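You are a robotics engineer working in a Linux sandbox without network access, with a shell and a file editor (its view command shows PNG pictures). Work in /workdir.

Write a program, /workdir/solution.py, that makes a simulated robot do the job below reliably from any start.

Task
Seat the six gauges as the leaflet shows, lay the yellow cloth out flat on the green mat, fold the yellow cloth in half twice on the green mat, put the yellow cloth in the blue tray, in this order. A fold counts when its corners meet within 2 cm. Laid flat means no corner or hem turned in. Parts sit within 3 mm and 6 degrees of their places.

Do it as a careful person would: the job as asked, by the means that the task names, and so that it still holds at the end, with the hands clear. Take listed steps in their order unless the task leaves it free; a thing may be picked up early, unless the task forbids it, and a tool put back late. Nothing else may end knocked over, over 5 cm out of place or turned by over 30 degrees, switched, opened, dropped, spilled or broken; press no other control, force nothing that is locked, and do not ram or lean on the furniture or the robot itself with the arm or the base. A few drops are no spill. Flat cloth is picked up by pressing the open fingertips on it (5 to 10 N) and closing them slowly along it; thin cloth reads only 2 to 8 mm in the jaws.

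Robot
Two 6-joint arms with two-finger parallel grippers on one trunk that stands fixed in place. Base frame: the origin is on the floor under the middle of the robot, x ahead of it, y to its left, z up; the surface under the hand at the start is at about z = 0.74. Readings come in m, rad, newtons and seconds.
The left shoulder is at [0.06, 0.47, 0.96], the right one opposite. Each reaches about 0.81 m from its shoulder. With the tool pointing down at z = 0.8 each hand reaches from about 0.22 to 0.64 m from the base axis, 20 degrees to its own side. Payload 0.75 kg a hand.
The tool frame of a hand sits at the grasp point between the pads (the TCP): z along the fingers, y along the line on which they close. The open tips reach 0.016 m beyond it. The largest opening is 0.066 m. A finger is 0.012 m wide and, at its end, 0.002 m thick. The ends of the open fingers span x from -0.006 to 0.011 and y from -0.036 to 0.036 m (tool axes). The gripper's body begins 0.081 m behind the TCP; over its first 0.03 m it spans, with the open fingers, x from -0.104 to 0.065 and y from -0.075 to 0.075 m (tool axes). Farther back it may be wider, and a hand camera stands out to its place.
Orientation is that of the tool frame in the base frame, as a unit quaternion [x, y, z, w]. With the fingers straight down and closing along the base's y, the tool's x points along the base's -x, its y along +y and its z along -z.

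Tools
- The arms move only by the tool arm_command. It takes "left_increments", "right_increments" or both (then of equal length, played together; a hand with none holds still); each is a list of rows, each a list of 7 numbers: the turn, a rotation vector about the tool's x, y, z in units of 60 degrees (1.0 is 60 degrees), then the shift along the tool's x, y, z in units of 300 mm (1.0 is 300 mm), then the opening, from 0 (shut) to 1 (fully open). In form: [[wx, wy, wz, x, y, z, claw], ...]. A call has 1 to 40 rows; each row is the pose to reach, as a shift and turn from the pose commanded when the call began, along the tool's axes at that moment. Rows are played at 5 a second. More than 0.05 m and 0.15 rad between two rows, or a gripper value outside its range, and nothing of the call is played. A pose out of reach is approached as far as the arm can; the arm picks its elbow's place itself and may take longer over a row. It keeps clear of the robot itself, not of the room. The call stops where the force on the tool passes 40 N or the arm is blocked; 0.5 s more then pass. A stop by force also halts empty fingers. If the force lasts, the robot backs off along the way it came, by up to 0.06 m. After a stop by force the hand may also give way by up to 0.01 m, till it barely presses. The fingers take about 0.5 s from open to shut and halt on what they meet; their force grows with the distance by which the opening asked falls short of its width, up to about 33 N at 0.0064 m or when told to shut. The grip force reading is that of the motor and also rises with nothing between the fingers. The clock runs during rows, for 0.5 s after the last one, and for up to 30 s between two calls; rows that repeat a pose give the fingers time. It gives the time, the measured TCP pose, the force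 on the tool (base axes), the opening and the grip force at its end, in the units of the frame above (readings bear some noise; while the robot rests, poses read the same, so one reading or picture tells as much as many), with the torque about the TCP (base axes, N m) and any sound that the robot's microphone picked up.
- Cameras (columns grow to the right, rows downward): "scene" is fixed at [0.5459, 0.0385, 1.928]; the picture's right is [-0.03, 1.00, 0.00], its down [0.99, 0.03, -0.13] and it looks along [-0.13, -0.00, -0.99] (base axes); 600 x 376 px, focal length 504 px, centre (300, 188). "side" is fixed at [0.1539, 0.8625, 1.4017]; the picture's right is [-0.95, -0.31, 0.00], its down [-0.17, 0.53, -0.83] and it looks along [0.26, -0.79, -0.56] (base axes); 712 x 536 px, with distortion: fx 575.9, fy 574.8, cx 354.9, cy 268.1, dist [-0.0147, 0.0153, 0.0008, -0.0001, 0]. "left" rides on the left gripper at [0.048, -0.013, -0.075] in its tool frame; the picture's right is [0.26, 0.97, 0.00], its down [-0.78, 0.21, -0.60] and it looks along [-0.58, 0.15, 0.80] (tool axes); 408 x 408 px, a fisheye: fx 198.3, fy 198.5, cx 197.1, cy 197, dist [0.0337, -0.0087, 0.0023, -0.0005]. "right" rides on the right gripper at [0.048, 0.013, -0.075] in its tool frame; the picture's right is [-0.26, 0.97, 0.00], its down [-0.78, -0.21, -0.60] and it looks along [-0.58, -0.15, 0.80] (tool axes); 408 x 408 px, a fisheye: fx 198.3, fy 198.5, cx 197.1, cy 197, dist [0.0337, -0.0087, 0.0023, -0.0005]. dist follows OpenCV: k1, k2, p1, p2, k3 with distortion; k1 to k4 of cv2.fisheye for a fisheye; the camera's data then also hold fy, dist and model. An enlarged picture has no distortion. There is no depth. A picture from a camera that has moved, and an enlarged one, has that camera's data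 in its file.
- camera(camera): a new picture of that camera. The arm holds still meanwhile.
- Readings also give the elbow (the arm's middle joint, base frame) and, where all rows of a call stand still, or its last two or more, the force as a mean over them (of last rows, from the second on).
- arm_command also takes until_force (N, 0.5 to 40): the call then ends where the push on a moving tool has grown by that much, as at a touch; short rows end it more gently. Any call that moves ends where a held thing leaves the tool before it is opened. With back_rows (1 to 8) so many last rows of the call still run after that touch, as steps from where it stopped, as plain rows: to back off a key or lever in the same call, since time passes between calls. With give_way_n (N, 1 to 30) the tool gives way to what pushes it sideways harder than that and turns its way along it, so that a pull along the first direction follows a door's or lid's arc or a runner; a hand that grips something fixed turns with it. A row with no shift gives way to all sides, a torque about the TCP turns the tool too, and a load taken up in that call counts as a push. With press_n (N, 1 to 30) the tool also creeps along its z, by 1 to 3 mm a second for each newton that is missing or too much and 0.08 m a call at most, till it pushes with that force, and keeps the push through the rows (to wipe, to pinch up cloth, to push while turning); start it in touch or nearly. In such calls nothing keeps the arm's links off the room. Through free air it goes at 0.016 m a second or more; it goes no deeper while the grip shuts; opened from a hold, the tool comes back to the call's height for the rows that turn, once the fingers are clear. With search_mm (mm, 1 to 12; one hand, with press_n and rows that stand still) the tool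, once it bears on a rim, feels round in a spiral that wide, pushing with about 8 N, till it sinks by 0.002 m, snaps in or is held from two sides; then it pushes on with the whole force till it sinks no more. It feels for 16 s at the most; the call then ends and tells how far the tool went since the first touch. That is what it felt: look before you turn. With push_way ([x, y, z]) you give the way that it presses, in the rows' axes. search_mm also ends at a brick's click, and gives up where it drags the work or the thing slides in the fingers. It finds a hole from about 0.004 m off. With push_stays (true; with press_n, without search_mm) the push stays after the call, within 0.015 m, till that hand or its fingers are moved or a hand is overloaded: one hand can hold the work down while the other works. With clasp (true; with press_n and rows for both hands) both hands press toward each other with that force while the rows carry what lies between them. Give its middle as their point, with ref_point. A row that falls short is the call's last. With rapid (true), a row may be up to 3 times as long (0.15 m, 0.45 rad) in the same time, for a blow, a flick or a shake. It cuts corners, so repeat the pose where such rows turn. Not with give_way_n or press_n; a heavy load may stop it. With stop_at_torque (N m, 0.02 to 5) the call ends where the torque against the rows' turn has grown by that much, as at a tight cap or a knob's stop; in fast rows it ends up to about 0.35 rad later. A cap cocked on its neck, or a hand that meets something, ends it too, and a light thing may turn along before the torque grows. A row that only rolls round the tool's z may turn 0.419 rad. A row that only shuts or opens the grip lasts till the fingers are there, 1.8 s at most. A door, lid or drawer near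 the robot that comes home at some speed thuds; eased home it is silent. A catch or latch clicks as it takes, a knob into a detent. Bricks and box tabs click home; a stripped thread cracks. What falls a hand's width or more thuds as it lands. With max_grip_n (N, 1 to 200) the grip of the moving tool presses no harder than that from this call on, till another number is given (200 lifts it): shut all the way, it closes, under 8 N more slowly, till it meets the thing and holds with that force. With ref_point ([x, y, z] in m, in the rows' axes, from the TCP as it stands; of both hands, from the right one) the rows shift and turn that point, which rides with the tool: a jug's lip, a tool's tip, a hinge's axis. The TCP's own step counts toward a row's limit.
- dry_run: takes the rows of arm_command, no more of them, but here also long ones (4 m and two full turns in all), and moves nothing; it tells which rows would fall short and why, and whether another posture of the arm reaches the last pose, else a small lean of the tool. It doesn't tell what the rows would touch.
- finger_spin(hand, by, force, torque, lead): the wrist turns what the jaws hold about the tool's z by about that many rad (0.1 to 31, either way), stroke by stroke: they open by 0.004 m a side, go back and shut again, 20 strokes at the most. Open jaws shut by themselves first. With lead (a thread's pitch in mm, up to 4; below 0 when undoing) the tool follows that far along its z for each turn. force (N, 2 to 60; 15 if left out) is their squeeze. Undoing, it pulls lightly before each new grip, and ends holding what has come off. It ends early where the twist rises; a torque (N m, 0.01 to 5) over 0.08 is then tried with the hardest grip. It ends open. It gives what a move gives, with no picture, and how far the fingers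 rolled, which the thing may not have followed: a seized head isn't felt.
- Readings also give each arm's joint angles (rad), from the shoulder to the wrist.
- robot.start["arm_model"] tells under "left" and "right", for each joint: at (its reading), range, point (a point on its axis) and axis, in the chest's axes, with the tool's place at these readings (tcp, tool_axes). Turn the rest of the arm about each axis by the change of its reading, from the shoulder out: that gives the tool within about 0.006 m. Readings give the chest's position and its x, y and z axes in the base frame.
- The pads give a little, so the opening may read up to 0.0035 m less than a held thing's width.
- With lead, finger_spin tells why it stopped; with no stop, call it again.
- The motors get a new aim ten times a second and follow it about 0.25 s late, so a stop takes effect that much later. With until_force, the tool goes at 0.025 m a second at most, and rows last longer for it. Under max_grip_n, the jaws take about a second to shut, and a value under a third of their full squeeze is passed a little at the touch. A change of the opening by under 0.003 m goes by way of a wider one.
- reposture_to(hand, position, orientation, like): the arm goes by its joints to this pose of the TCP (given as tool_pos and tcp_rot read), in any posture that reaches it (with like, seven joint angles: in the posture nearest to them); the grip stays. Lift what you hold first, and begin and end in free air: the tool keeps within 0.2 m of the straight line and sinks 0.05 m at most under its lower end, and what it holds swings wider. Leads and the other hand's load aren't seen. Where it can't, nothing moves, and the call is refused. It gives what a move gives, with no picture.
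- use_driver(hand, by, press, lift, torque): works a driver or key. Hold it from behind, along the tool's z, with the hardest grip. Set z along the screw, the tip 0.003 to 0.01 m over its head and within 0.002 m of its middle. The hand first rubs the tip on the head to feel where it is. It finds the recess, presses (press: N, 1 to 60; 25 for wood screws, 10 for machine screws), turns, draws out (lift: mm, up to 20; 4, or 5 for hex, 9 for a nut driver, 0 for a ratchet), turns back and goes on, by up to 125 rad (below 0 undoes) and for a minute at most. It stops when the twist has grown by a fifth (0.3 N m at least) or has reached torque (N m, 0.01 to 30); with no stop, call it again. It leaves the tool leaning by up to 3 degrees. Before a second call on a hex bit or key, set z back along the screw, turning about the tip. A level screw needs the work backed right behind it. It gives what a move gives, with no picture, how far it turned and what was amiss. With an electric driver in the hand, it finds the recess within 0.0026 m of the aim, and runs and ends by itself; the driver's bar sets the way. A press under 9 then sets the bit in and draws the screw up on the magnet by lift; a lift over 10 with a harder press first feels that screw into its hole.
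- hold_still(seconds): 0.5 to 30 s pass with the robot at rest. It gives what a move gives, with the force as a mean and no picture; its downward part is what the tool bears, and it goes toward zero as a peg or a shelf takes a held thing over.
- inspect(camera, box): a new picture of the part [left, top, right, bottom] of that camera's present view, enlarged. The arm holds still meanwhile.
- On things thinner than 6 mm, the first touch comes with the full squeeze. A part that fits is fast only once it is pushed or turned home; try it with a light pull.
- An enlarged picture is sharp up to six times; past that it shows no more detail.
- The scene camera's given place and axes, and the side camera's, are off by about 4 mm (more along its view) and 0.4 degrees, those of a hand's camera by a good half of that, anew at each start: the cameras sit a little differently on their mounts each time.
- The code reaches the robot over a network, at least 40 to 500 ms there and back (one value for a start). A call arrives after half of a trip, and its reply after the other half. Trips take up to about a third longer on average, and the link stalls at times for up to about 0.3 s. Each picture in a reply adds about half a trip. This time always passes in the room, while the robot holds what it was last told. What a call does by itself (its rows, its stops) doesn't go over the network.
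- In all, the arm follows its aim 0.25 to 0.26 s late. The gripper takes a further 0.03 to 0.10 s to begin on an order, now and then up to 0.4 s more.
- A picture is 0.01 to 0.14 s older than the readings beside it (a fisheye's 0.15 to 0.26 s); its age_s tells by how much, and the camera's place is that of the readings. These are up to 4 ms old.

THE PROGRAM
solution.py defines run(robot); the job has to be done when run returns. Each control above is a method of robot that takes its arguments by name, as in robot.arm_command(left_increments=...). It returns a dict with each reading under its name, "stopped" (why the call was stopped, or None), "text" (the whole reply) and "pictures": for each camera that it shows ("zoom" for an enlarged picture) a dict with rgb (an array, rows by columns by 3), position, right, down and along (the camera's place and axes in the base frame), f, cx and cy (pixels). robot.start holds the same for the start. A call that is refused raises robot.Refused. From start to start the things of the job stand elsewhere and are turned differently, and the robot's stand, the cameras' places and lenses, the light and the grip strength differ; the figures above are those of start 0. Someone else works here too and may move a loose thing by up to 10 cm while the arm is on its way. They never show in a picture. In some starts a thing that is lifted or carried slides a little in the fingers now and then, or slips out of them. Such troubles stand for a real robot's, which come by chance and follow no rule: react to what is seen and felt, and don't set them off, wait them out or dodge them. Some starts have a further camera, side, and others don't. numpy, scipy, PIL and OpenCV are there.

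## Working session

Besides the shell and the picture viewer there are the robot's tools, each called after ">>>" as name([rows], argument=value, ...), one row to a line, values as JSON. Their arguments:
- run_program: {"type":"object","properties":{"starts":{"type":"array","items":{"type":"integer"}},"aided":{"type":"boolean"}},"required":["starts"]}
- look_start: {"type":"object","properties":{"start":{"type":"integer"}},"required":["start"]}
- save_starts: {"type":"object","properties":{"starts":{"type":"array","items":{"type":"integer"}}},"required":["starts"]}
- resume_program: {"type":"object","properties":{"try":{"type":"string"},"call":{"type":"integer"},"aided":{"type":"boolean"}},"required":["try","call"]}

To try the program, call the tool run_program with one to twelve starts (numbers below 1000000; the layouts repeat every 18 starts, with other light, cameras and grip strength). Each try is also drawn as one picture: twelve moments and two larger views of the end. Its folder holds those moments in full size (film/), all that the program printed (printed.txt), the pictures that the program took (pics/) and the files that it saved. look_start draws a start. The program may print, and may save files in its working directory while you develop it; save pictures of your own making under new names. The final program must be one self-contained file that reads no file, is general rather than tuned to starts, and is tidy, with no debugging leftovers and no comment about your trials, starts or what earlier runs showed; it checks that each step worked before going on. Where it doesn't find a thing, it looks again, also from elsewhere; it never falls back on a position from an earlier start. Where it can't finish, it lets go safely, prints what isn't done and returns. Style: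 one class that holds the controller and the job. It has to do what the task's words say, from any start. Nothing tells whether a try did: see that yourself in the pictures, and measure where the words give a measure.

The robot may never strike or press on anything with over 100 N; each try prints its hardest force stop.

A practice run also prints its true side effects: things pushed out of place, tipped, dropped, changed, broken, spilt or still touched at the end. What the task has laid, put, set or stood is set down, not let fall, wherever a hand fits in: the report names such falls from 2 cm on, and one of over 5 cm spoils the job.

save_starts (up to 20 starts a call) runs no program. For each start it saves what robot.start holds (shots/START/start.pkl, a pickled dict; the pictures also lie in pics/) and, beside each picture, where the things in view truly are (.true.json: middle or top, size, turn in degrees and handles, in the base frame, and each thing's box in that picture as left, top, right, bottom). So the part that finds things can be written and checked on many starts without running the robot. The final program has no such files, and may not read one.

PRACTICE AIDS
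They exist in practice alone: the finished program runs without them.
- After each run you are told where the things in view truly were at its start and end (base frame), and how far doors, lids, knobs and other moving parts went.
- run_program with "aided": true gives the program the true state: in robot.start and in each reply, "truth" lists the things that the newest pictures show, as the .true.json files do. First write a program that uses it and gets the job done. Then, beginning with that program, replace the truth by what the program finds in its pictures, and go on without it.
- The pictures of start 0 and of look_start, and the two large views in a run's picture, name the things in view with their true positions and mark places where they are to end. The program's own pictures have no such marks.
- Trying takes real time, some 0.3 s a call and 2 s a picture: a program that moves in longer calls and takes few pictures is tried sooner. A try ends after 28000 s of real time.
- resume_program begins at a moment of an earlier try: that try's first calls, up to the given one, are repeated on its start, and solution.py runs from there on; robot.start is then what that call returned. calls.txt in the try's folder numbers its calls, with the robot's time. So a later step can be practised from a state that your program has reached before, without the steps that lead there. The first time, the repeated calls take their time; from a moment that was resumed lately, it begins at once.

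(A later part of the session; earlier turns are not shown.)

```bash
cd /workdir; cat src/p5_cloth.py
```

```text
#BEGIN CONSTANTS
CLOTH_SIDE = 0.30
SPRING_BACK = 0.004
PINCH_OPENING = 0.05
GATHERED = 0.0038
LIGHT_GRIP = 2.5
FIRM_GRIP = 5
HEM_HOLD = 0.26
HELD_CLOTH = 0.0009
HANG_Z = 1.07
WIDEST_HOLD = 0.262
WEAVE_WEIGHT = 1.5
DRAG_CURVE = ((0.04, 1, 0), (0.3, 0.88, 0.1), (0.55, 0.72, 0.25), (0.76, 0.48, 0.45), (0.9, 0.24, 0.65), (0.98, 0.08, 0.85), (1, 0, 1))
DRAW_IN_CURVE = ((0.04, 0.275), (0.3, 0.238), (0.55, 0.177), (0.75, 0.104), (0.9, 0.05), (1, 0.03), (1.005, 0.019), (1.01, 0.008))
TRAY_TOP = 0.77
TRAY_SIDE = 0.208
CORNER_WEIGHTS = [1.23, -0.45, -0.52, 0.09, -0.1, -0.94, -0.73, -0.28]
Hold = namedtuple("Hold", "middle yaw span axes")
#END CONSTANTS
    # ---------------------------------------------------------------- seeing the cloth

    def find_tray(self, pictures):
        """Finds the blue tray, and lists all that stands around the mat as upright posts."""
        points = self.plane(self.mat + [-0.16, -0.62], (200, 220), TRAY_TOP, 0.002)
        red, yellow, light = self.tints(self.mosaic(pictures, points))
        labels, count = ndimage.label(cv2.morphologyEx(((yellow < -0.25) & (red < -0.15)).astype(np.uint8), cv2.MORPH_OPEN, disc(1)))
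        boxes = [cv2.minAreaRect(points[labels == label][:, :2].astype(np.float32)) for label in range(1, count + 1)]
        boxes = [box for box in boxes if np.abs(np.array(box[1]) - TRAY_SIDE).max() < 0.025]
        if not boxes:
            raise Trouble("the blue tray is not in view")
        self.tray = np.array(boxes[0][0]), wrap(boxes[0][2], 90)
        rim = [self.tray[0] + TRAY_SIDE * (way(angle) / 2 + slide * way(angle + 90))
               for angle in self.tray[1] + np.arange(0, 360, 90) for slide in np.linspace(-0.5, 0.5, 20)]
        self.around = np.vstack([self.posts(), [(*point, 0.003, TRAY_TOP) for point in rim]])
        self.log("tray", *self.tray, boxes[0][1])  #dbg

    def cloth_mask(self, image, points):
        red, yellow, light = self.tints(image)
        sure = (yellow > 0.6) & (red > -0.08) & (red < 0.45) & (light > 3.3)
        likely = sure | (self.on_mat(points, 0.006) & (red > -0.1) & (yellow > 0.2))
        sure = largest_blob(cv2.morphologyEx(sure.astype(np.uint8), cv2.MORPH_OPEN, disc(2)))
        labels = ndimage.label(cv2.morphologyEx(likely.astype(np.uint8), cv2.MORPH_OPEN, disc(1)))[0]
        return ndimage.binary_fill_holes(np.isin(labels, labels[sure]) & (labels > 0))

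    def spot_cloth(self, pictures):
        """The corners of a box around the cloth. The tray is found anew too, unless the cloth hides it."""
        try:
            self.find_tray(pictures)
        except Trouble:
            if self.tray is None:
                raise
        points = self.plane(MAP_ORIGIN, np.array(MAP_SHAPE) // 3, MAT_Z, 3 * MAP_STEP)
        near = np.abs(points[..., :2] - self.mat - [-0.02, -0.15]) < [0.235, 0.5]
        mask = self.cloth_mask(self.mosaic(pictures, points) * near.all(-1, keepdims=True), points)
        if mask.sum() * (3 * MAP_STEP) ** 2 < 0.004:
            raise Trouble("the yellow cloth is not in view")
        return points[mask][:, :2].min(0) - 0.03, points[mask][:, :2].max(0) + 0.03

    def look_at_cloth(self):
        """The cloth from above, with both hands out of the way; failing that, from the right hand's camera."""
        self.park(*HANDS)
        pictures = [self.take("scene")]
        try:
            low, high = self.spot_cloth(pictures)
            pictures += self.take_tiles(low + 0.02, high - 0.02)
        except Trouble:
            pictures = [self.look_from("right", self.mat + [0.02, y], 1.05) for y in (-0.08, -0.34)]
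            self.park("right")
            low, high = self.spot_cloth(pictures)
        points = self.plane(low, ((high - low) / MAP_STEP).astype(int), MAT_Z + 0.002)
        image = self.mosaic(pictures, points)
        cloth = {"image": image, "origin": low, "mask": self.cloth_mask(image, points)}
        cloth["outline"] = low + MAP_STEP * self.smooth_outline(cloth["mask"])
        cloth["area"] = cloth["mask"].sum() * MAP_STEP ** 2
        self.dump("cloth", cloth=cloth, truth=self.truth("yellow cloth"), mat=self.mat)  #dbg
        return cloth

    @staticmethod
    def smooth_outline(mask):
        """A mask's outline in cells, anticlockwise and evenly spaced."""
        outline = ndimage.gaussian_filter1d(outline_of(mask), 1.0, axis=0, mode="wrap")
        if (outline[:, 0] * np.roll(outline[:, 1], -1) - outline[:, 1] * np.roll(outline[:, 0], -1)).sum() < 0:
            outline = outline[::-1]
        outline = np.vstack([outline, outline[:1]])
        run = np.r_[0, np.cumsum(length(np.diff(outline, axis=0)))]
        return np.stack([np.interp(np.arange(0, run[-1] - 0.5), run, column) for column in outline.T], 1)

    @staticmethod
    def bend(outline, reach):
        """By how many degrees an outline turns at each point, seen over so many points to either side."""
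        ahead, behind = np.roll(outline, -reach, 0) - outline, outline - np.roll(outline, reach, 0)
        return np.degrees(np.arctan2(behind[:, 0] * ahead[:, 1] - behind[:, 1] * ahead[:, 0], (ahead * behind).sum(1)))

    def find_tips(self, cloth):
        """The points of the cloth's outline, each with the odds that it is one of the cloth's own corners."""
        outline = self.smooth_outline(cloth["mask"])
        red, _, light = self.tints(cloth["image"], 1.0)
        inside = cv2.erode(cloth["mask"].astype(np.uint8), disc(6)) > 0
        stripes = np.clip(red - np.median(red[cloth["mask"]]) - 0.03, 0, 0.05) / 0.05
        creases = length(np.stack(np.gradient(blur(light, 1.0)), -1))
        bends = {reach: self.bend(outline, reach) for reach in (5, 12, 25)}
        peak = bends[5] + bends[12] + bends[25]
        cells = np.moveaxis(np.indices(inside.shape), 0, -1)
        tips = []
        for index in np.flatnonzero((peak == ndimage.maximum_filter1d(peak, 41, mode="wrap")) & (peak > 70)):
            tip = outline[index]
            sides = [outline[(index + sign * np.arange(4, 41)) % len(outline)] - tip for sign in (1, -1)]
            ways = [unit(side[20] - side[0]) for side in sides]
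            inward = heading(ways[0]) + (heading(ways[1]) - heading(ways[0])) % 360 / 2
            along = (cells - tip) @ np.array([way(inward - 45), way(inward + 45)]).T
            cell = inside & (along.max(-1) < 58) & (along.min(-1) > -10)
            near = cell & (along.max(-1) < 40)
            crooked = sum(np.std(side @ [-straight[1], straight[0]]) for side, straight in zip(sides, ways))
            features = [min(bends[5][index], 75) / 30, abs(bends[12][index] - 88) / 30, max(0, 85 - bends[25][index]) / 30,
                        max(0, bends[25][index] - 95) / 30, np.log(crooked + 0.5),
                        np.sqrt(stripes[cell].mean()) * 5 if cell.any() else 1,
                        np.log(creases[near].mean() * 100 + 0.3) if near.any() else 1, 1.0]
            tips.append({"at": cloth["origin"] + MAP_STEP * tip, "index": index, "inward": inward, "sharp": bends[25][index] > 60,
                         "features": features,  #dbg
                         "odds": 1 / (1 + np.exp(-np.dot(features, CORNER_WEIGHTS)))})
        return tips

    def find_stripes(self, cloth):
        """The points of the cloth that lie on one of its red stripes, and the stripes' headings there."""
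        red = self.tints(cloth["image"], 0.5)[0]
        xx, xy, yy = (ndimage.gaussian_filter(red, 2.0, order) for order in ((2, 0), (1, 1), (0, 2)))
        ridge = xx - yy + 2j * xy
        found = (np.minimum(np.abs(ridge), -xx - yy) > 0.0025) & (cv2.erode(cloth["mask"].astype(np.uint8), disc(7)) > 0)
        return cloth["origin"] + MAP_STEP * np.argwhere(found), np.degrees(np.angle(ridge[found])) / 2

    @staticmethod
    def corners_of(cloth, yaw):
        """Where the straight sides of an oblong cloth meet, seen along about this heading:
        near left, near right, far right, far left."""
        outline = cloth["outline"]
        yaw += wrap(cv2.minAreaRect((outline / MAP_STEP).astype(np.float32))[2] - yaw, 90)
        ends = [np.argmax(outline @ way(yaw + angle)) for angle in (45, 135, 225, 315, 45)]
        lines = []
        for first, last in zip(ends, ends[1:]):
            side = np.roll(outline, -first, 0)[:max(4, (last - first) % len(outline))]
            side = side[len(side) // 10:len(side) - len(side) // 10]
            dx, dy, x, y = cv2.fitLine(side.astype(np.float32), cv2.DIST_L1, 0, 1e-4, 1e-3).ravel()
            lines.append(np.cross([x, y, 1], [x + dx, y + dy, 1]))
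        corners = np.cross(lines, np.roll(lines, -1, 0))
        return corners[:, :2] / (corners[:, 2:] + 1e-9)

    def glance(self, hand, picture, point, reach=0.045):
        """The cloth around a point as a hand's camera shows it, placed where the arm reckons its hand to be."""
        points = self.plane(point[:2] - reach, (int(2 * reach / MAP_STEP),) * 2, point[2])
        image = self.mosaic([dict(picture, **self.camera_pose(hand, *self.pose(hand)))], points)
        view = {"image": image, "origin": point[:2] - reach, "mask": self.cloth_mask(image, points)}
        self.trace_mask("g" + hand[0], image, view["mask"])  #dbg
        return view

    # ---------------------------------------------------------------- handling the cloth

    def plan_pinch(self, hand, point, across, inward, least_pitch=14):
        """The best way to pinch at a point, closing along about the heading across: cost and pose.
        The heading inward leads farther onto the cloth."""
        bearing, plans = self.bearing(hand, point), []
        for yaw in bearing + np.arange(-100, 101, 5):
            plans.append((abs(wrap(yaw + 90 - across, 180)) + 0.03 * abs(yaw - bearing), yaw))
        best = np.inf, None
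        for cost, yaw in sorted(plans):
            for pitch in range(least_pitch, 45, 3):
                total = cost + 0.3 * pitch + max(0, pitch - 35)
                if total >= best[0]:
                    break
                pose = self.tips_to(at(point, MAT_Z), tool_axes(yaw, pitch),
                                    claw=PINCH_OPENING / MAX_OPENING, inward=0.005 * way(inward))
                distance, bend = self.stretch(hand, pose["to"], pose["axes"])
                if (0.26 < distance < 0.565 and 0.4 < bend < 2
                        and self.clearance(pose["to"], pose["axes"], PINCH_OPENING, self.around) > 0.006):
                    best = total, pose
        return best

    def hover_over(self, poses):
        """Brings the fingertips of one or both hands to just above their poses. Returns each hand's picture from there."""
        self.move(**{hand: [dict(pose, to=at(pose["to"], 0.9)), {"by": UP * (pose["to"][2] - 0.865)}] for hand, pose in poses.items()})
        pictures = {hand: self.locate(hand) for hand in poses}
        for hand in poses:
            self.trim(hand)
        return pictures

    def press(self, force, **routes):
        """Moves hands while they press downward."""
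        down = unit(sum(-UP @ self.goal[hand][1] for hand in routes))
        self.move(pace=0.005, rest=0, options={"press_n": force, "push_way": down.tolist()}, **routes)

    def touch_down(self, poses, force=6.5):
        """Presses hovering fingertips on the cloth."""
        self.move(pace=0.012, **{hand: {"to": pose["to"] + UP * 0.005} for hand, pose in poses.items()})
        self.press(force, **{hand: {"rows": 5} for hand in poses})

    def jaws(self, hands, opening, force=200, rows=1):
        """Brings the jaws to an opening; cloth that shifts between them may stop a call on the way."""
        for _ in range(4):
            with contextlib.suppress(Trouble):
                self.move(rest=2, options={"max_grip_n": force}, **{hand: {"claw": opening / MAX_OPENING, "rows": rows} for hand in hands})
                return
            rows = 2
        self.claw.update({hand: opening / MAX_OPENING for hand in hands})

    def lift_off(self, *hands, by=0.025):
        """Raises hands that have pressed on the bench, and takes up the height that the pressing has left them at."""
        with contextlib.suppress(Trouble):
            self.move(pace=0.012, **{hand: {"by": UP * by} for hand in hands})
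        for hand in hands:
            self.aim[hand] = self.aim[hand][0] + UP * (self.pose(hand)[0] - self.goal[hand][0]), self.aim[hand][1]

    def gather(self, hands, force):
        """Closes pressing fingertips along the cloth and lifts it a little. It is held lightly, because
        a hard squeeze leaves kinks."""
        self.trace_tips("pre", hands)  #dbg
        self.jaws(hands, GATHERED, rows=6)
        self.jaws(hands, 0, force)
        self.lift_off(*hands)
        self.log("PINCH", *[f"{h[0]}{self.opening(h) * 1e3:.1f}mm/{self.reading[h + '_finger_force']:.0f}N" for h in hands])  #dbg
        self.trace_tips("pin", hands)  #dbg

    def pinch(self, poses, force, attempts=3):
        """Picks the cloth up with one or both hands. A hand that gets nothing tries again farther in."""
        for attempt in range(attempts):
            if attempt:
                self.move(rest=0, options={"max_grip_n": 200}, **{hand: {"by": UP * 0.03} for hand in poses})
                poses = {hand: dict(pose, to=pose["to"] + at(pose["inward"], 0)) for hand, pose in poses.items()}
            self.hover_over(poses)
            self.touch_down(poses)
            self.gather(poses, force)
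            poses = {hand: pose for hand, pose in poses.items() if self.opening(hand) < HELD_CLOTH}
            if not poses:
                return
        self.check_hold(*poses)

    def check_hold(self, *hands):
        for hand in hands:
            if self.opening(hand) < HELD_CLOTH:
                raise Trouble(f"the {hand} hand does not hold the cloth")

    def within_reach(self, hand, point, axes, reach=0.565):
        """A waypoint for the fingertips with these axes, leant outward or inward only as far as reach demands."""
        across = at(way(self.bearing(hand, point) - 90), 0)
        for lean in sorted(range(-30, 91), key=abs):
            pose = self.tips_to(point, turn(across * np.radians(lean)) @ axes)
            distance, bend = self.stretch(hand, pose["to"], pose["axes"])
            if distance < reach and 0.38 < bend < 2.0:
                if point[2] > 0.86 or (self.clearance(pose["to"], pose["axes"], 0.03, self.around) > 0.005 and (
                        pose["to"] + self.gripper_shape(0.0) @ pose["axes"].T)[:, 2].min() > min(0.755, point[2] - 0.01)):
                    return pose
                break
        raise Trouble(f"the {hand} hand cannot reach {np.round(point, 2)}")

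    @staticmethod
    def hold_of(poses, splay=14, tilt=0):
        """How two hands will hold the cloth after these pinches: wrists splayed apart, fingers tilted outward."""
        left, right = (poses[hand]["to"] + poses[hand]["axes"] @ TIPS for hand in HANDS)
        yaw = wrap(heading(left - right) - 90)
        rolls = {hand: np.clip(wrap(heading(poses[hand]["axes"][:, 1]) - 90 - yaw + 45 * SIDE[hand]), -85, 85) - 45 * SIDE[hand]
< truncated lines 260-316 >
            route.append(self.first_feasible(lambda back: self.within_reach(hand, point - at(back * way(bearing), 0), tool_axes(bearing + roll)),
                                             np.arange(0, 0.3, 0.01)))
        self.move(rest=3, **{hand: route[:3]})
        self.move(pace=0.03, **{hand: route[3:]})
        self.let_go(hand)

    def recover_cloth(self):
        """After trouble, lays whatever the hands still hold on the bench, and frees them."""
        holding = [hand for hand in HANDS if self.claw[hand] == 0 and self.opening(hand) > HELD_CLOTH]
        if not holding or max(self.tips(hand)[2] for hand in holding) < 0.83:
            self.let_go(*[hand for hand in HANDS if self.tips(hand)[2] < 0.83] or HANDS)
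            return
        other = HANDS[holding[-1] == "left"]
        self.move(**{other: {"claw": 1.0}})
        self.move(**{other: {"by": at(-0.05 * way(self.bearing(other, self.tips(other))), 0.04)}})
        self.park(other)
        self.trail(holding[-1])

    # ---------------------------------------------------------------- laying the cloth flat

    def find_grips(self, cloth):
        """Places to take hold of. The fingers close along the cloth's outline, and keep far enough
        from its points to leave no kink in a corner."""
        outline, grips = cloth["outline"], []
        spots = [(tip, side * 38) for tip in cloth["tips"] for side in (1, -1)]
        spots += [({"at": outline[index], "index": index, "sharp": False, "odds": 0.0}, 0) for index in range(0, len(outline) - 10, 25)
                  if all(abs(wrap(index - tip["index"], len(outline))) > 50 for tip in cloth["tips"])]
        for spot, slide in spots:
            behind, middle, ahead = outline[(spot["index"] + slide + np.array([-25, 0, 25])) % len(outline)]
            along = heading(ahead - behind)
            point = middle + 0.012 * way(along + 90)
            fingers = (point + np.outer([-0.5, 0.5], PINCH_OPENING * way(along)) - cloth["origin"]) / MAP_STEP
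            off = 2 - ndimage.map_coordinates(cloth["mask"].astype(float), fingers.T, order=0).sum()
            kinks = sum(tip["odds"] for tip in cloth["tips"] if length(tip["at"] - point) < 0.03)
            tried = sum(length(point - place) < 0.02 for place in self.tried)
            grips.append(dict(spot, point=point, along=along, worth=spot["odds"] + 0.2 * spot["sharp"] - 0.3 * off - kinks - 0.5 * tried))
        return grips

    def plan_grip(self, hand, grip):
        return self.plan_pinch(hand, grip["point"], grip["along"], grip["along"] + 90)

    def lane(self, x):
        """A point on the line along which the cloth is laid, this far beyond the mat's middle."""
        return np.array([self.mat[0] + x, np.clip(0, self.mat[1] - 0.012, self.mat[1])])

    def plan_spread(self, hold):
        """Routes to hang the cloth from both hands and to lay it on the mat, moving outward."""
        def plan(far):
            start = self.lane(max(-0.2, far - 0.31, 0.28 - self.mat[0]))
            lay = self.abreast(hold, [(start, HANG_Z, 0)] + self.drag_path(start, self.lane(far), 0, 0.25, MAT_Z + 0.035))
            return self.abreast(hold, self.hang_path(hold, self.lane(-0.12), 0, HANG_Z)), lay

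        return self.first_feasible(plan, np.arange(0.14, 0.02, -0.015))

    @staticmethod
    def along_weave(stripes, first, last):
        """How well the line between two points follows the stripes beside it: 1 along a hem, -1 along a diagonal."""
        (points, headings), along = stripes, unit(last - first)
        near = length(points - first - np.outer(np.clip((points - first) @ along, 0, length(last - first)), along)) < 0.045
        return np.cos(4 * np.radians(headings[near] - heading(along))).sum() / (near.sum() + 100)

    def choose_pair(self, cloth, grips):
        """The best two grips for opening the cloth further with both hands: their pinches, or None."""
        pairs, stripes = [], self.find_stripes(cloth)
        for left, right in itertools.permutations(grips, 2):
            span, yaw = length(left["point"] - right["point"]), wrap(heading(left["point"] - right["point"]) - 90)
            if 0.13 < span < 0.31 and abs(yaw) < 100 and max(left["odds"], right["odds"]) > 0:
                detour = abs(wrap(left["index"] - right["index"], len(cloth["outline"]))) * MAP_STEP / (length(left["at"] - right["at"]) + 1e-3) - 1
                worth = left["worth"] + right["worth"] + max(left["odds"], right["odds"]) / 2 + 2 * min(1.0, span / WIDEST_HOLD)
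                worth += WEAVE_WEIGHT * self.along_weave(stripes, left["at"], right["at"])
                pairs.append((worth - min(1.5, 8 * detour) - abs(yaw) / 300 - left["at"][0] - right["at"][0], left, right))
        best = -np.inf, None, None
        for worth, left, right in sorted(pairs, key=lambda pair: -pair[0])[:60]:
            if worth < best[0]:
                break
            (cost, pose), (other_cost, other) = self.plan_grip("left", left), self.plan_grip("right", right)
            worth -= (cost + other_cost) / 150
            if worth > best[0] and self.hand_gap([(one["to"], one["axes"]) for one in (pose, other)]) > 0.025:
                with contextlib.suppress(Trouble):
                    self.plan_spread(self.hold_of({"left": pose, "right": other}))
                    best = worth, {"left": pose, "right": other}, (left, right)
        return best[1:]

    def tauten(self, hold):
        """Parts the hands low over the bench until the cloth between them is about taut, which shows as a growing lag.
        Returns the new hold."""
        def lag():
            left, right = (place + axes @ TIPS for place, axes in map(self.pose, HANDS))
            return hold.span - length(left - right)

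        place, lags = [(hold.middle, MAT_Z + 0.06, hold.yaw)], []
        while hold.span < WIDEST_HOLD - 0.005:
            wider = hold._replace(span=min(WIDEST_HOLD, hold.span + 0.009 * bool(lags)))
            try:
                routes = self.abreast(wider, place)
                self.abreast(wider, self.hang_path(wider, self.lane(-0.12), 0, HANG_Z))
            except Trouble:
                break
            hold = wider
            self.move(pace=0.02, **routes)
            lags.append(lag())
            if lags[-1] > max(0.006, min(lags[-3:]) + 0.005):
                self.log("TAUT", hold.span, np.array(lags[-6:]) * 1e3)  #dbg
                return hold._replace(span=hold.span - lags[-1] - 0.006)
        self.log("WIDE", hold.span, np.array(lags[-6:]) * 1e3)  #dbg
        return hold

    def spread(self, poses):
        """Hangs the cloth from two pinches and lays it outward, which leaves its free hem nearest to the robot."""
        hold = self.hold_of(poses)
        self.log("SPREAD span", hold.span, "yaw", hold.yaw)  #dbg
        self.pinch(poses, FIRM_GRIP)
        may_tauten, self.slipped = not self.slipped, True
        if may_tauten:
            hold = self.tauten(hold)
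        self.check_hold(*HANDS)
        hang, lay = self.plan_spread(hold)
        self.move(pace=0.035, rest=4, **hang)
        self.check_hold(*HANDS)
        self.slipped = False
        self.move(pace=0.025, **lay)
        self.let_go(*HANDS)

    def free_hem(self, cloth):
        """The left and right corner of a whole, straight hem that faces the robot, or None."""
        outline, hems = cloth["outline"], []
        for left, right in itertools.permutations([tip for tip in cloth["tips"] if tip["odds"] > 0.25], 2):
            span, yaw = length(left["at"] - right["at"]), wrap(heading(left["at"] - right["at"]) - 90)
            run = (right["index"] - left["index"]) % len(outline) * MAP_STEP
            skew = max(abs(wrap(left["inward"] - yaw + 45)), abs(wrap(right["inward"] - yaw - 45)))
            if 0.27 < span < 0.315 and run < 0.32 and abs(yaw) < 45 and skew < 25:
                hems.append((left["odds"] + right["odds"], left["at"], right["at"]))
        self.log("HEMS", *[(round(h[0], 2), round(length(h[1] - h[2]), 3)) for h in hems])  #dbg
        return max(hems, key=lambda hem: hem[0])[1:] if hems else None

    def plan_draw_in(self, corners):
        """Shallow pinches at both corners of a hem, and routes to hang the cloth from them and to lay it toward the robot.
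        The hem stays a little slack and the fingers point along the trailing cloth, or it would be creased."""
        yaw = wrap(heading(corners[0] - corners[1]) - 90)
        poses = {hand: self.plan_pinch(hand, corner - 0.001 * way(yaw) - 0.014 * SIDE[hand] * way(yaw + 90), yaw, yaw)[1]
                 for hand, corner in zip(HANDS, corners)}
        if not all(poses.values()):
            raise Trouble("the cloth's corners are out of reach")

        def plan(choice):
            tilt, far = choice
            hold = self.hold_of(poses, 8, tilt)._replace(span=HEM_HOLD)
            start, end = self.lane(far), self.lane(max(-0.172, far - 0.31, 0.32 - self.mat[0]))
            lay = [(start + gone * (end - start), MAT_Z + height, 0) for gone, height in DRAW_IN_CURVE]
            return poses, self.abreast(hold, self.hang_path(hold, start, 0, HANG_Z)), self.abreast(hold, lay)

        return self.first_feasible(plan, itertools.product((40, 34, 28, 20), np.arange(0.17, 0.08, -0.015)))

    def draw_in(self, poses, hang, lay):
        self.log("DRAW IN")  #dbg
        self.pinch(poses, LIGHT_GRIP)
        self.move(pace=0.035, rest=3, **hang)
        self.check_hold(*HANDS)
        self.move(pace=0.02, **lay)
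        self.let_go(*HANDS)

    def fetch(self, grips):
        """Draws the cloth out across the mat with one hand."""
        plans = [(*self.plan_grip(hand, grip), hand, grip) for grip in grips for hand in HANDS
                 if abs(grip["point"][1] - 0.47 * SIDE[hand]) < 0.65]
        plans = [plan for plan in plans if plan[1]]
        if not plans:
            raise Trouble("the yellow cloth is out of reach")
        _, pose, hand, grip = min(plans, key=lambda plan: plan[0] / 150 - plan[3]["worth"])
        self.log("FETCH", hand, grip["odds"])  #dbg
        self.tried.append(grip["point"])
        self.pinch({hand: pose}, FIRM_GRIP)
        self.trail(hand)

    def plan_touch(self, point, across):
        """The hand that best reaches a point with its jaws along about the heading across, and its pose."""
        plans = {hand: self.plan_pinch(hand, point, across, 0, 2) for hand in HANDS}
        hand = min(HANDS, key=lambda hand: plans[hand][0])
        if not plans[hand][1]:
            raise Trouble("the yellow cloth is out of reach")
        return hand, plans[hand][1]

    def pat(self, corner, outward, thickness=0.0):
        """Strokes a corner that stands up outward, and presses it flat with the shut fingertips."""
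        hand, pose = self.plan_touch(corner - 0.014 * outward, heading(outward))
        pose = dict(pose, to=pose["to"] + UP * thickness, claw=0.0)
        start = dict(pose, to=pose["to"] + at(-0.032 * outward, 0.004))
        self.hover_over({hand: start})
        self.move(pace=0.012, rest=0, **{hand: {"to": start["to"] + UP * 0.005}})
        self.touch_down({hand: pose}, 8)
        self.lift_off(hand, by=0.06)
        return hand

    def drag(self, point, shift, across, claw, thickness=0.0):
        """Presses fingertips on the cloth and drags it along by a shift."""
        hand, pose = self.plan_touch(point, across)
        pose = dict(pose, to=pose["to"] + UP * thickness, claw=claw)
        self.hover_over({hand: pose})
        self.touch_down({hand: pose}, 4)
        self.press(4, **{hand: [{"by": at(shift + SPRING_BACK * unit(shift), 0)}, {"rows": 2}]})
        self.lift_off(hand, by=0.05)
        return hand

    def plan_smoothing(self, cloth, may_pat):
        """Moves for those corners of the open cloth that do not reach out fully. One whose point shows is
        drawn out by it; one that looks blunt is curled up, and is patted."""
        corners, _, short = self.measure(cloth, 0)
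        bends, moves = self.bend(cloth["outline"], 5), []
        for index, corner in enumerate(corners):
            outward, distances = unit(corner - corners[index - 2]), length(cloth["outline"] - corner)
            sharpness = np.where(distances < 0.028, bends - 1000 * (distances - short[index]), 0)
            tip = cloth["outline"][sharpness.argmax()]
            if short[index] > (0.009 if may_pat else 0.011) and sharpness.max() > 52:
                moves.append(partial(self.drag, tip - 0.004 * outward, 0.8 * (corner - tip), heading(outward), 0.0))
            elif may_pat and 0.006 < short[index] < 0.03:
                moves.append(partial(self.pat, corner, outward))
        self.log("PAT", short * 1e3, *[move.func.__name__ for move in moves])  #dbg
        return moves

    def measure(self, cloth, yaw):
        """An oblong cloth's corners, its sides (near, right, far, left), and how far its outline falls short
        of each corner."""
        corners = self.corners_of(cloth, yaw)
        short = length(cloth["outline"][:, None] - corners).min(0)
        return corners, length(np.roll(corners, -1, 0) - corners), short

    def lies_flat(self, cloth):
        """Whether the cloth lies on the mat at its full size, with no corner or hem turned in. The limits widen
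        a little each time that it has come close."""
        corners, sides, short = self.measure(cloth, 0)
        slack = min(0.02, 0.004 * sum(share > 0.9 for share in self.shares))
        self.log("FLAT?", cloth["area"] / 0.09, sides * 1e3, short * 1e3)  #dbg
        return (cloth["area"] > (0.94 - 2 * slack) * CLOTH_SIDE ** 2 and np.abs(sides - CLOTH_SIDE).max() < 0.023 + slack
                and short.max() < 0.0135 + slack / 2 and self.on_mat(corners, -slack).all()
                and abs(wrap(heading(corners[0] - corners[1]) - 90)) < 20)

    def open_further(self, cloth):
        """One move that opens the cloth: by a free hem if there is one, else by two grips, else, or if those
        have got nowhere, by one."""
        cloth = dict(cloth, tips=self.find_tips(cloth))
        self.shares.append(cloth["area"] / CLOTH_SIDE ** 2)
        count = 3 if self.shares[-1] < 0.55 else 6
        stuck = len(self.shares) > count and np.ptp(self.shares[-count:]) < 0.05
        if stuck:
            self.shares.append(0)
        corners = self.free_hem(cloth)
        if corners and not self.drawn_in:
            self.drawn_in = True
            self.draw_in(*self.plan_draw_in(corners))
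            return
        self.drawn_in = False
        grips = self.find_grips(cloth)
        poses, pair = (None, None) if stuck else self.choose_pair(cloth, grips)
        if poses:
            self.log("PAIR", *[grip["odds"] for grip in pair]); self.trace_pair(pair)  #dbg
            self.tried += [grip["point"] for grip in pair]
            self.spread(poses)
        else:
            self.fetch(grips)
        self.tried.clear()
```

```bash
cd /workdir; cat src/p6_fold.py
```

```text
#BEGIN CONSTANTS
HEM_STEP = 0.007
HEM_DEPTH = 0.005
CREASE_DEPTH = 0.001
CREASE_OPENING = 0.04
FAR_HAND_DRIFT = 0.003
NEAR_HAND_DRIFT = -0.0005
DOUBLE_GRIP = 10
STRIPE_STEP = 0.0745
STRIPE_BIAS = 0.0025
QUARTER_PLACES = {"left": (0.014, -0.005, -12), "right": (0.041, -0.11, 35)}
STRADDLE_WIDTH = 0.046
DRAG_LAG = {"left": (0.002, 0.006), "right": (0.006, 0.002)}
LONG_REACH = 0.576
FIRST_DRAPE = ((0.17, 0.15, 10), (0.15, 0.118, 15), (0.08, 0.088, 20), (0.035, 0.045, 25), (0, 0.013, 30))
SECOND_DRAPE = ((0.185, 0.15, 20), (0.163, 0.118, 20), (0.09, 0.088, 15), (0.04, 0.045, 15), (0, 0.015, 15))
TRAY_CURVE = ((-0.2, 0.018), (-0.165, 0.043), (0.05, 0.042), (0.09, 0.008))
#END CONSTANTS
    # ---------------------------------------------------------------- folding the cloth and putting it away

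    def stripe_near(self, view, point, across, reach=0.018, span=0.025):
        """How far from a point, in the direction across, one of the cloth's red stripes runs, or None."""
        slides, runs = np.arange(-0.04, 0.0401, MAP_STEP), np.arange(-span, span, MAP_STEP)
        points = point[:2] + slides[:, None, None] * across + runs[:, None] * [-across[1], across[0]]
        cells = np.moveaxis((points - view["origin"]) / MAP_STEP, -1, 0)
        inside = ndimage.map_coordinates(cv2.erode(view["mask"].astype(np.uint8), disc(3)), cells, order=0) > 0
        red = ndimage.map_coordinates(self.tints(view["image"])[0], cells, order=1)
        sums, counts = (red * inside).sum(1), inside.sum(1) + 1e-6
        fine, coarse = (ndimage.gaussian_filter1d(sums, sigma) / ndimage.gaussian_filter1d(counts, sigma) for sigma in (1.5, 7))
        peaks = (fine - coarse) * (np.abs(slides) < reach) * (counts > 8)
        self.log("stripe", slides[peaks.argmax()], peaks.max())  #dbg
        return slides[peaks.argmax()] if peaks.max() > 0.012 else None

    @staticmethod
    def edge_near(view, point, outward):
        """Where the cloth's outline truly runs at about this point of one of its sides."""
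        outs, runs = np.arange(-0.03, 0.0301, MAP_STEP), np.arange(-0.022, 0.0221, MAP_STEP)
        points = point[:2] + outs[:, None, None] * outward + runs[:, None] * [-outward[1], outward[0]]
        inside = ndimage.map_coordinates(view["mask"].astype(np.uint8), np.moveaxis((points - view["origin"]) / MAP_STEP, -1, 0), order=0) > 0
        ends = [outs[column].max() for column in inside.T if column.any()]
        return point[:2] + outward * (np.median(ends) if ends else 0)

    def find_stripe_bias(self, cloth):
        """Notes how far ahead and to the left of the flat cloth's middle its stripes cross."""
        corners = self.corners_of(cloth, 0)
        middle, ahead = corners.mean(0), unit(corners[2:].sum(0) - corners[:2].sum(0))
        axes = np.array([ahead, [-ahead[1], ahead[0]]])
        slides = [[self.stripe_near(cloth, middle + part * STRIPE_STEP * across, across, 0.015, 0.12) or 0 for part in (-1, 1)] for across in axes]
        self.stripe_bias = np.clip(1.5 * np.mean(slides, 1), -STRIPE_BIAS, STRIPE_BIAS)
        self.log("BIAS", np.array(slides) * 1e3, self.stripe_bias * 1e3)  #dbg

    def middle_of_side(self, cloth, first, last):
        """Where the middle stripe meets the side between two corners in anticlockwise order, and the side's outward direction."""
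        along = unit(last - first)
        outward = np.array([along[1], -along[0]])
        point = self.edge_near(cloth, (first + last) / 2, outward)
        return point + along * (self.stripe_near(cloth, point - 0.025 * outward, along) or 0), outward

    def hover_on_stripe(self, poses, biases):
        """Brings both hands over the cloth's half line, each set on it by the stripe that its own camera shows, less its bias."""
        for hand, picture in self.hover_over(poses).items():
            place, axes = poses[hand]["to"], poses[hand]["axes"]
            point, across = at(place + axes @ [TIP_CORNER, 0, TIP_LENGTH], MAT_Z + 0.003), unit(axes[:2, 1])
            view = self.glance(hand, picture, point)
            shift = across * (self.stripe_near(view, point, across, 0.012) or 0) - biases[hand]
            self.log("recentre", hand, shift * 1e3)  #dbg
            poses[hand]["to"] = place + at(shift, 0)

    def plan_drape(self, poses, crease, curve, facing=0, righting=0, stretch=0.0):
        """Routes that lift the cloth by two pinches, so that it hangs double, turn it to a facing, and draw it in until
        its crease is at a place. Hands that lean to one side are righted by so many degrees on the way."""
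        hold = self.hold_of(poses)

        def step(middle, height, turned, most_tilt):
            def plan(choice):
                gap, tilt, splay = choice
                axes = {hand: turn([0, -np.radians(tilt), 0]) @ turn([-np.radians(splay * SIDE[hand] + righting * turned), 0, 0])
                        @ turn(-UP * np.radians(hold.yaw)) @ poses[hand]["axes"] for hand in HANDS}
                path = [(middle, MAT_Z + height, hold.yaw + turned * (facing - hold.yaw))]
                return self.abreast(hold._replace(span=0.99 * hold.span + stretch, axes=axes), path, gap)

            return self.first_feasible(plan, itertools.product((0.044, 0.036, 0.028), np.arange(most_tilt, -1, -5), range(0, 19, 2)))

        start = crease + curve[0][0] * way(facing)
        steps = [step(hold.middle + part * (start - hold.middle), 0.155, turned, curve[0][2] * turned)
                 for part, turned in ((0.1, 0.08), (0.4, 0.35), (0.75, 0.7))]
        steps += [step(crease + back * way(facing), height, 1, tilt) for back, height, tilt in curve]
        return {hand: [step[hand][0] for step in steps] for hand in HANDS}

    def far_hand(self):
        """The hand on whose side the strip is laid, so that it can reach across it."""
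        return HANDS[int(self.mat[1] < 0)]

    def crease_place(self, y, play):
        """Where a crease is laid: near the mat's near edge, and as near to y as this much play on the mat allows."""
        return np.array([max(self.mat[0] - 0.172, 0.33), np.clip(y, self.mat[1] - play, self.mat[1] + play)])

    def drape(self, routes):
        self.check_hold(*HANDS)
        self.trace_corners("pinched")  #dbg
        self.move(pace=0.02, rest=4, **{hand: route[:4] for hand, route in routes.items()})
        self.check_hold(*HANDS)
        self.trace_corners("hanging")  #dbg
        self.move(pace=0.02, **{hand: route[4:] for hand, route in routes.items()})
        self.let_go(*HANDS)

    def fold_once(self, cloth):
        """Folds the flat cloth along its half line, into a strip whose crease faces the robot."""
        corners, poses = self.corners_of(cloth, 0), {}
        across = unit(corners[0] + corners[3] - corners[1] - corners[2])
        for hand, side in zip(HANDS, ([3, 0], [1, 2])):
            point, outward = self.middle_of_side(cloth, *corners[side])
            poses[hand] = self.plan_pinch(hand, point - 0.014 * outward, heading(across) - 90, heading(-outward))[1]
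        if not all(poses.values()):
            raise Trouble("the cloth's half line is out of reach")
        routes = self.plan_drape(poses, self.crease_place(0.08 * SIDE[self.far_hand()], 0.038), FIRST_DRAPE)
        self.find_stripe_bias(cloth)
        self.hover_on_stripe(poses, dict.fromkeys(HANDS, self.stripe_bias[0] * way(heading(across) - 90)))
        self.touch_down(poses)
        self.gather(HANDS, LIGHT_GRIP)
        self.drape(routes)

    def layer_offsets(self, cloth):
        """How far the strip's upper layer falls short of the lower one at its left and right end, and how far
        to the left it lies. The stripes on the upper layer tell."""
        corners = self.corners_of(cloth, 0)
        along = unit(corners[0] - corners[1])
        outward, parts, shorts = np.array([along[1], -along[0]]), np.array([0.125, 0.375, 0.625, 0.875]), []
        for part in parts:
            crease, hem = (self.edge_near(cloth, left + part * (right - left), sign * outward)
                           for left, right, sign in ((*corners[:2], -1), (*corners[:1:-1], 1)))
            slide = self.stripe_near(cloth, hem - (STRIPE_STEP - self.stripe_bias[0] + 0.015) * outward, -outward, 0.025)
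            if slide is None:
                raise Trouble("the folded cloth does not show its stripes")
            overhang = max(0, 2 * (hem - crease) @ outward - CLOTH_SIDE - 0.002) if slide < -0.011 else 0
            shorts.append(slide + 0.015 - overhang)
        middle = corners[2:].mean(0) + 0.04 * unit(corners[:2].sum(0) - corners[2:].sum(0)) + self.stripe_bias[1] * along
        aside = self.stripe_near(cloth, middle, along, 0.025, 0.02) or 0
        self.log("OFFSETS", np.array(shorts) * 1e3, np.polyval(np.polyfit(parts, shorts, 1), [0, 1]) * 1e3, 2.6 * aside * 1e3)  #dbg
        return np.polyval(np.polyfit(parts, shorts, 1), [0, 1]), 2.6 * aside

    def slide_layer(self, cloth, shorts, aside):
        """Drags the strip's upper layer with pressing fingertips until it lies square on the lower one, a small step short."""
        corners, poses, shifts = self.corners_of(cloth, 0), {}, {}
        yaw = heading(corners[0] - corners[1]) - 90
        for hand, part in zip(HANDS, (0.2, 0.8)):
            excess = np.interp(part, [0, 1], shorts) - HEM_STEP
            excess += SPRING_BACK * np.sign(excess)
            point = corners[0] + part * (corners[1] - corners[0]) + (0.1 if excess > 0 else 0.06) * way(yaw)
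            poses[hand] = self.plan_pinch(hand, point, yaw + 90, yaw)[1]
            shifts[hand] = excess * way(yaw) - aside * way(yaw + 90)
        if not all(poses.values()):
            raise Trouble("the folded cloth is out of reach")
        self.hover_over(poses)
        self.touch_down(poses, 4)
        self.press(4, **{hand: [{"by": at(shift, 0)}, {"rows": 2}] for hand, shift in shifts.items()})
        self.lift_off(*HANDS)

    def plan_edge_pinch(self, hand, edge, outward, depth, yaw, least_pitch, opening):
        """A pinch that closes square to a heading and leans along it, with the fingertips' lower corners so deep
        inside a point of the cloth's edge."""
        for pitch, aside in itertools.product(range(least_pitch, 48, 2), (0, 3)):
            axes = tool_axes(yaw - aside * SIDE[hand], pitch)
            place = at(edge - depth * outward, MAT_Z) - axes @ [TIP_CORNER, 0, TIP_LENGTH]
            if self.stretch(hand, place, axes)[0] < LONG_REACH:
                return {"to": place, "axes": axes, "claw": opening / MAX_OPENING}
        raise Trouble("the middle of the folded cloth is out of reach")

    def plan_second_fold(self, cloth):
        """Pinches at the middles of the strip's long sides, and routes to fold it by them. The far fingertips stand on
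        the step between the two hems, so that they take both layers."""
        corners, far = self.corners_of(cloth, 0), self.far_hand()
        (crease, inward), (hem, outward) = self.middle_of_side(cloth, *corners[:2]), self.middle_of_side(cloth, *corners[2:])
        yaw = heading(outward - inward)
        poses = {hand: self.plan_edge_pinch(hand, hem, outward, HEM_DEPTH, yaw, 14, PINCH_OPENING) if hand == far else
                 self.plan_edge_pinch(hand, crease, inward, CREASE_DEPTH, yaw, 44, CREASE_OPENING) for hand in HANDS}
        self.log("GAP", self.hand_gap([(pose["to"], pose["axes"]) for pose in poses.values()]), *[round(np.degrees(np.arccos(-pose["axes"][2, 2]))) for pose in poses.values()])  #dbg
        ahead, y, facing = QUARTER_PLACES[far]
        return poses, self.plan_drape(poses, self.crease_place(y, 0.1) + [ahead, 0], SECOND_DRAPE, facing, 10 * SIDE[far], 0.003), yaw

    def fold_again(self, cloth):
        """Folds the strip across its middle. The pinches allow for how the hands drift along it as they press."""
        poses, routes, yaw = self.plan_second_fold(cloth)
        far = self.far_hand()
        drifts = {hand: -SIDE[far] * (FAR_HAND_DRIFT if hand == far else NEAR_HAND_DRIFT) for hand in HANDS}
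        self.hover_on_stripe(poses, {hand: (self.stripe_bias[1] + drifts[hand]) * way(yaw + 90) for hand in HANDS})
        self.touch_down(poses)
        for hand in sorted(HANDS, key=lambda hand: hand == far):
            self.jaws([hand], GATHERED, rows=6)
        self.jaws(HANDS, 0, DOUBLE_GRIP)
        self.lift_off(*HANDS)
        self.log("PINCH", *[f"{self.opening(h) * 1e3:.1f}" for h in HANDS]); self.trace_tips("pin", HANDS)  #dbg
        self.drape(routes)

    def quarter_facing(self, cloth):
        """About which way the twice folded cloth's open end points: as it is folded, or as it is turned on its way to the tray."""
        far = self.far_hand()
        return self.tray[1] + 90 * (far == "right") if self.in_tray(cloth) else QUARTER_PLACES[far][2]

    def quarter_corners(self, cloth):
        """The twice folded cloth's tip, where its four own corners meet, and the corner after it clockwise, nearer the tray;
        each with its outward direction."""
        corners = self.corners_of(cloth, self.quarter_facing(cloth))
        return [(corners[index], unit(corners[index] - corners[index - 2])) for index in ((3, 2) if self.far_hand() == "left" else (2, 1))]

    def stripe_line(self, cloth, middle, across):
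        """A point on the stripe that runs near a point, square to the direction across, and the stripe's direction."""
        along, runs = np.array([-across[1], across[0]]), np.array([-0.045, -0.02, 0.02, 0.045])
        middle = middle + across * (self.stripe_near(cloth, middle, across, 0.03, 0.04) or 0)
        slope, slide = np.polyfit(runs, [self.stripe_near(cloth, middle + run * along, across, 0.012, 0.013) or 0 for run in runs], 1)
        return middle + slide * across, unit(along + slope * across)

    def half_offset(self, cloth):
        """The point where the stripes on the quarter's top layer cross, their directions toward its open end and toward
        its hems, and how far along these the lower half's corners lie from the upper half's. The outline tells."""
        far = self.far_hand()
        corners = self.corners_of(cloth, self.quarter_facing(cloth))
        ahead = unit(corners[2:].sum(0) - corners[:2].sum(0))
        rough = np.array([ahead, SIDE[far] * np.array([-ahead[1], ahead[0]])])
        points, axes = np.array([self.stripe_line(cloth, corners.mean(0), across) for across in rough[::-1]]).swapaxes(0, 1)
        axes *= np.sign((axes * rough).sum(1, keepdims=True))
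        cross = points[0] + axes[0] * np.linalg.solve(axes.T, points[1] - points[0])[0]
        outline = np.linalg.solve(axes.T, (cloth["outline"] - cross).T)
        along, aside = (outline[axis, np.abs(outline[1 - axis] - 0.042) < 0.012] for axis in (0, 1))
        if min(along.max(initial=0), aside.max(initial=0), -along.min(initial=0), -aside.min(initial=0)) < 0.03:
            raise Trouble("the folded cloth does not show its stripes")
        beyond, behind = np.array([[np.median(sign * run[sign * run > 0]) for run in (along, aside)] for sign in (1, -1)]) - STRIPE_STEP
        offset = 0.85 * beyond - 0.8 * np.maximum(0, behind) - [0.0055, 0.001]
        self.log("HALF", offset * 1e3); self.trace_quarter(cross, axes)  #dbg
        return cross, axes, offset

    def plan_straddle(self, cloth, tip, outward):
        """A pinch by the right hand that takes all layers at a corner: a finger stands on the mat at each side of it."""
        for aside, pitch in itertools.product(sorted(range(-24, 25, 4), key=abs), sorted(range(-36, 37, 3), key=abs)):
            frame = np.array([-way(heading(outward) + aside), way(heading(outward) + aside + 90)])
            depths, sides = frame @ (cloth["outline"] - tip).T
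            depth = max(depth for depth in depths.min() + np.arange(0.001, 0.04, 0.001) if np.ptp(sides[depths < depth]) < STRADDLE_WIDTH)
            point = tip + [depth - 0.002, (sides[depths < depth].min() + sides[depths < depth].max()) / 2] @ frame
            pose = self.tips_to(at(point, MAT_Z), tool_axes(heading(outward) + aside, pitch), claw=1.0)
            if self.stretch("right", pose["to"], pose["axes"])[0] < LONG_REACH:
                self.log("STRADDLE", aside, pitch, round((depth - depths.min()) * 1e3))  #dbg
                return pose
        raise Trouble("the folded cloth's corners are out of reach")

    def put_away(self, cloth):
        """Takes all layers at a closed corner, and slides the folded cloth over the rim into the tray.
        It is kept low and flat, for if it hung, its creases would roll."""
        (corner, outward), (middle, yaw) = self.quarter_corners(cloth)[1], self.tray
        pose = self.plan_straddle(cloth, corner, outward)
        start, entry = corner - 0.02 * outward, middle + TRAY_CURVE[0][0] * way(yaw - 45)
        path = [(start + part * (entry - start), TRAY_CURVE[0][1], part) for part in (0.35, 0.7)]
        path += [(middle + far * way(yaw - 45), height, 1) for far, height in TRAY_CURVE]
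        swing = UP * np.radians(wrap(yaw - 45 - heading(outward)))
        route = [self.first_feasible(lambda give: self.within_reach("right", at(point + give * way(yaw + 135), MAT_Z + height + give / 3),
                                                                    turn(swing * turned) @ pose["axes"], LONG_REACH), np.arange(0, 0.031, 0.003))
                 for point, height, turned in path]
        self.log("LEANS", np.degrees(swing[2]), heading(pose["axes"][:, 1]) - 90, [round(np.degrees(np.arccos(-p["axes"][2, 2]))) for p in route])  #dbg
        self.hover_over({"right": pose})
        self.touch_down({"right": pose})
        self.gather(["right"], FIRM_GRIP)
        self.trace_corners("clamped")  #dbg
        self.move(pace=0.012, right=route[:3])
        self.check_hold("right")
        self.trace_corners("dragged")  #dbg
        self.move(pace=0.012, right=route[3:])
        self.let_go("right")
```

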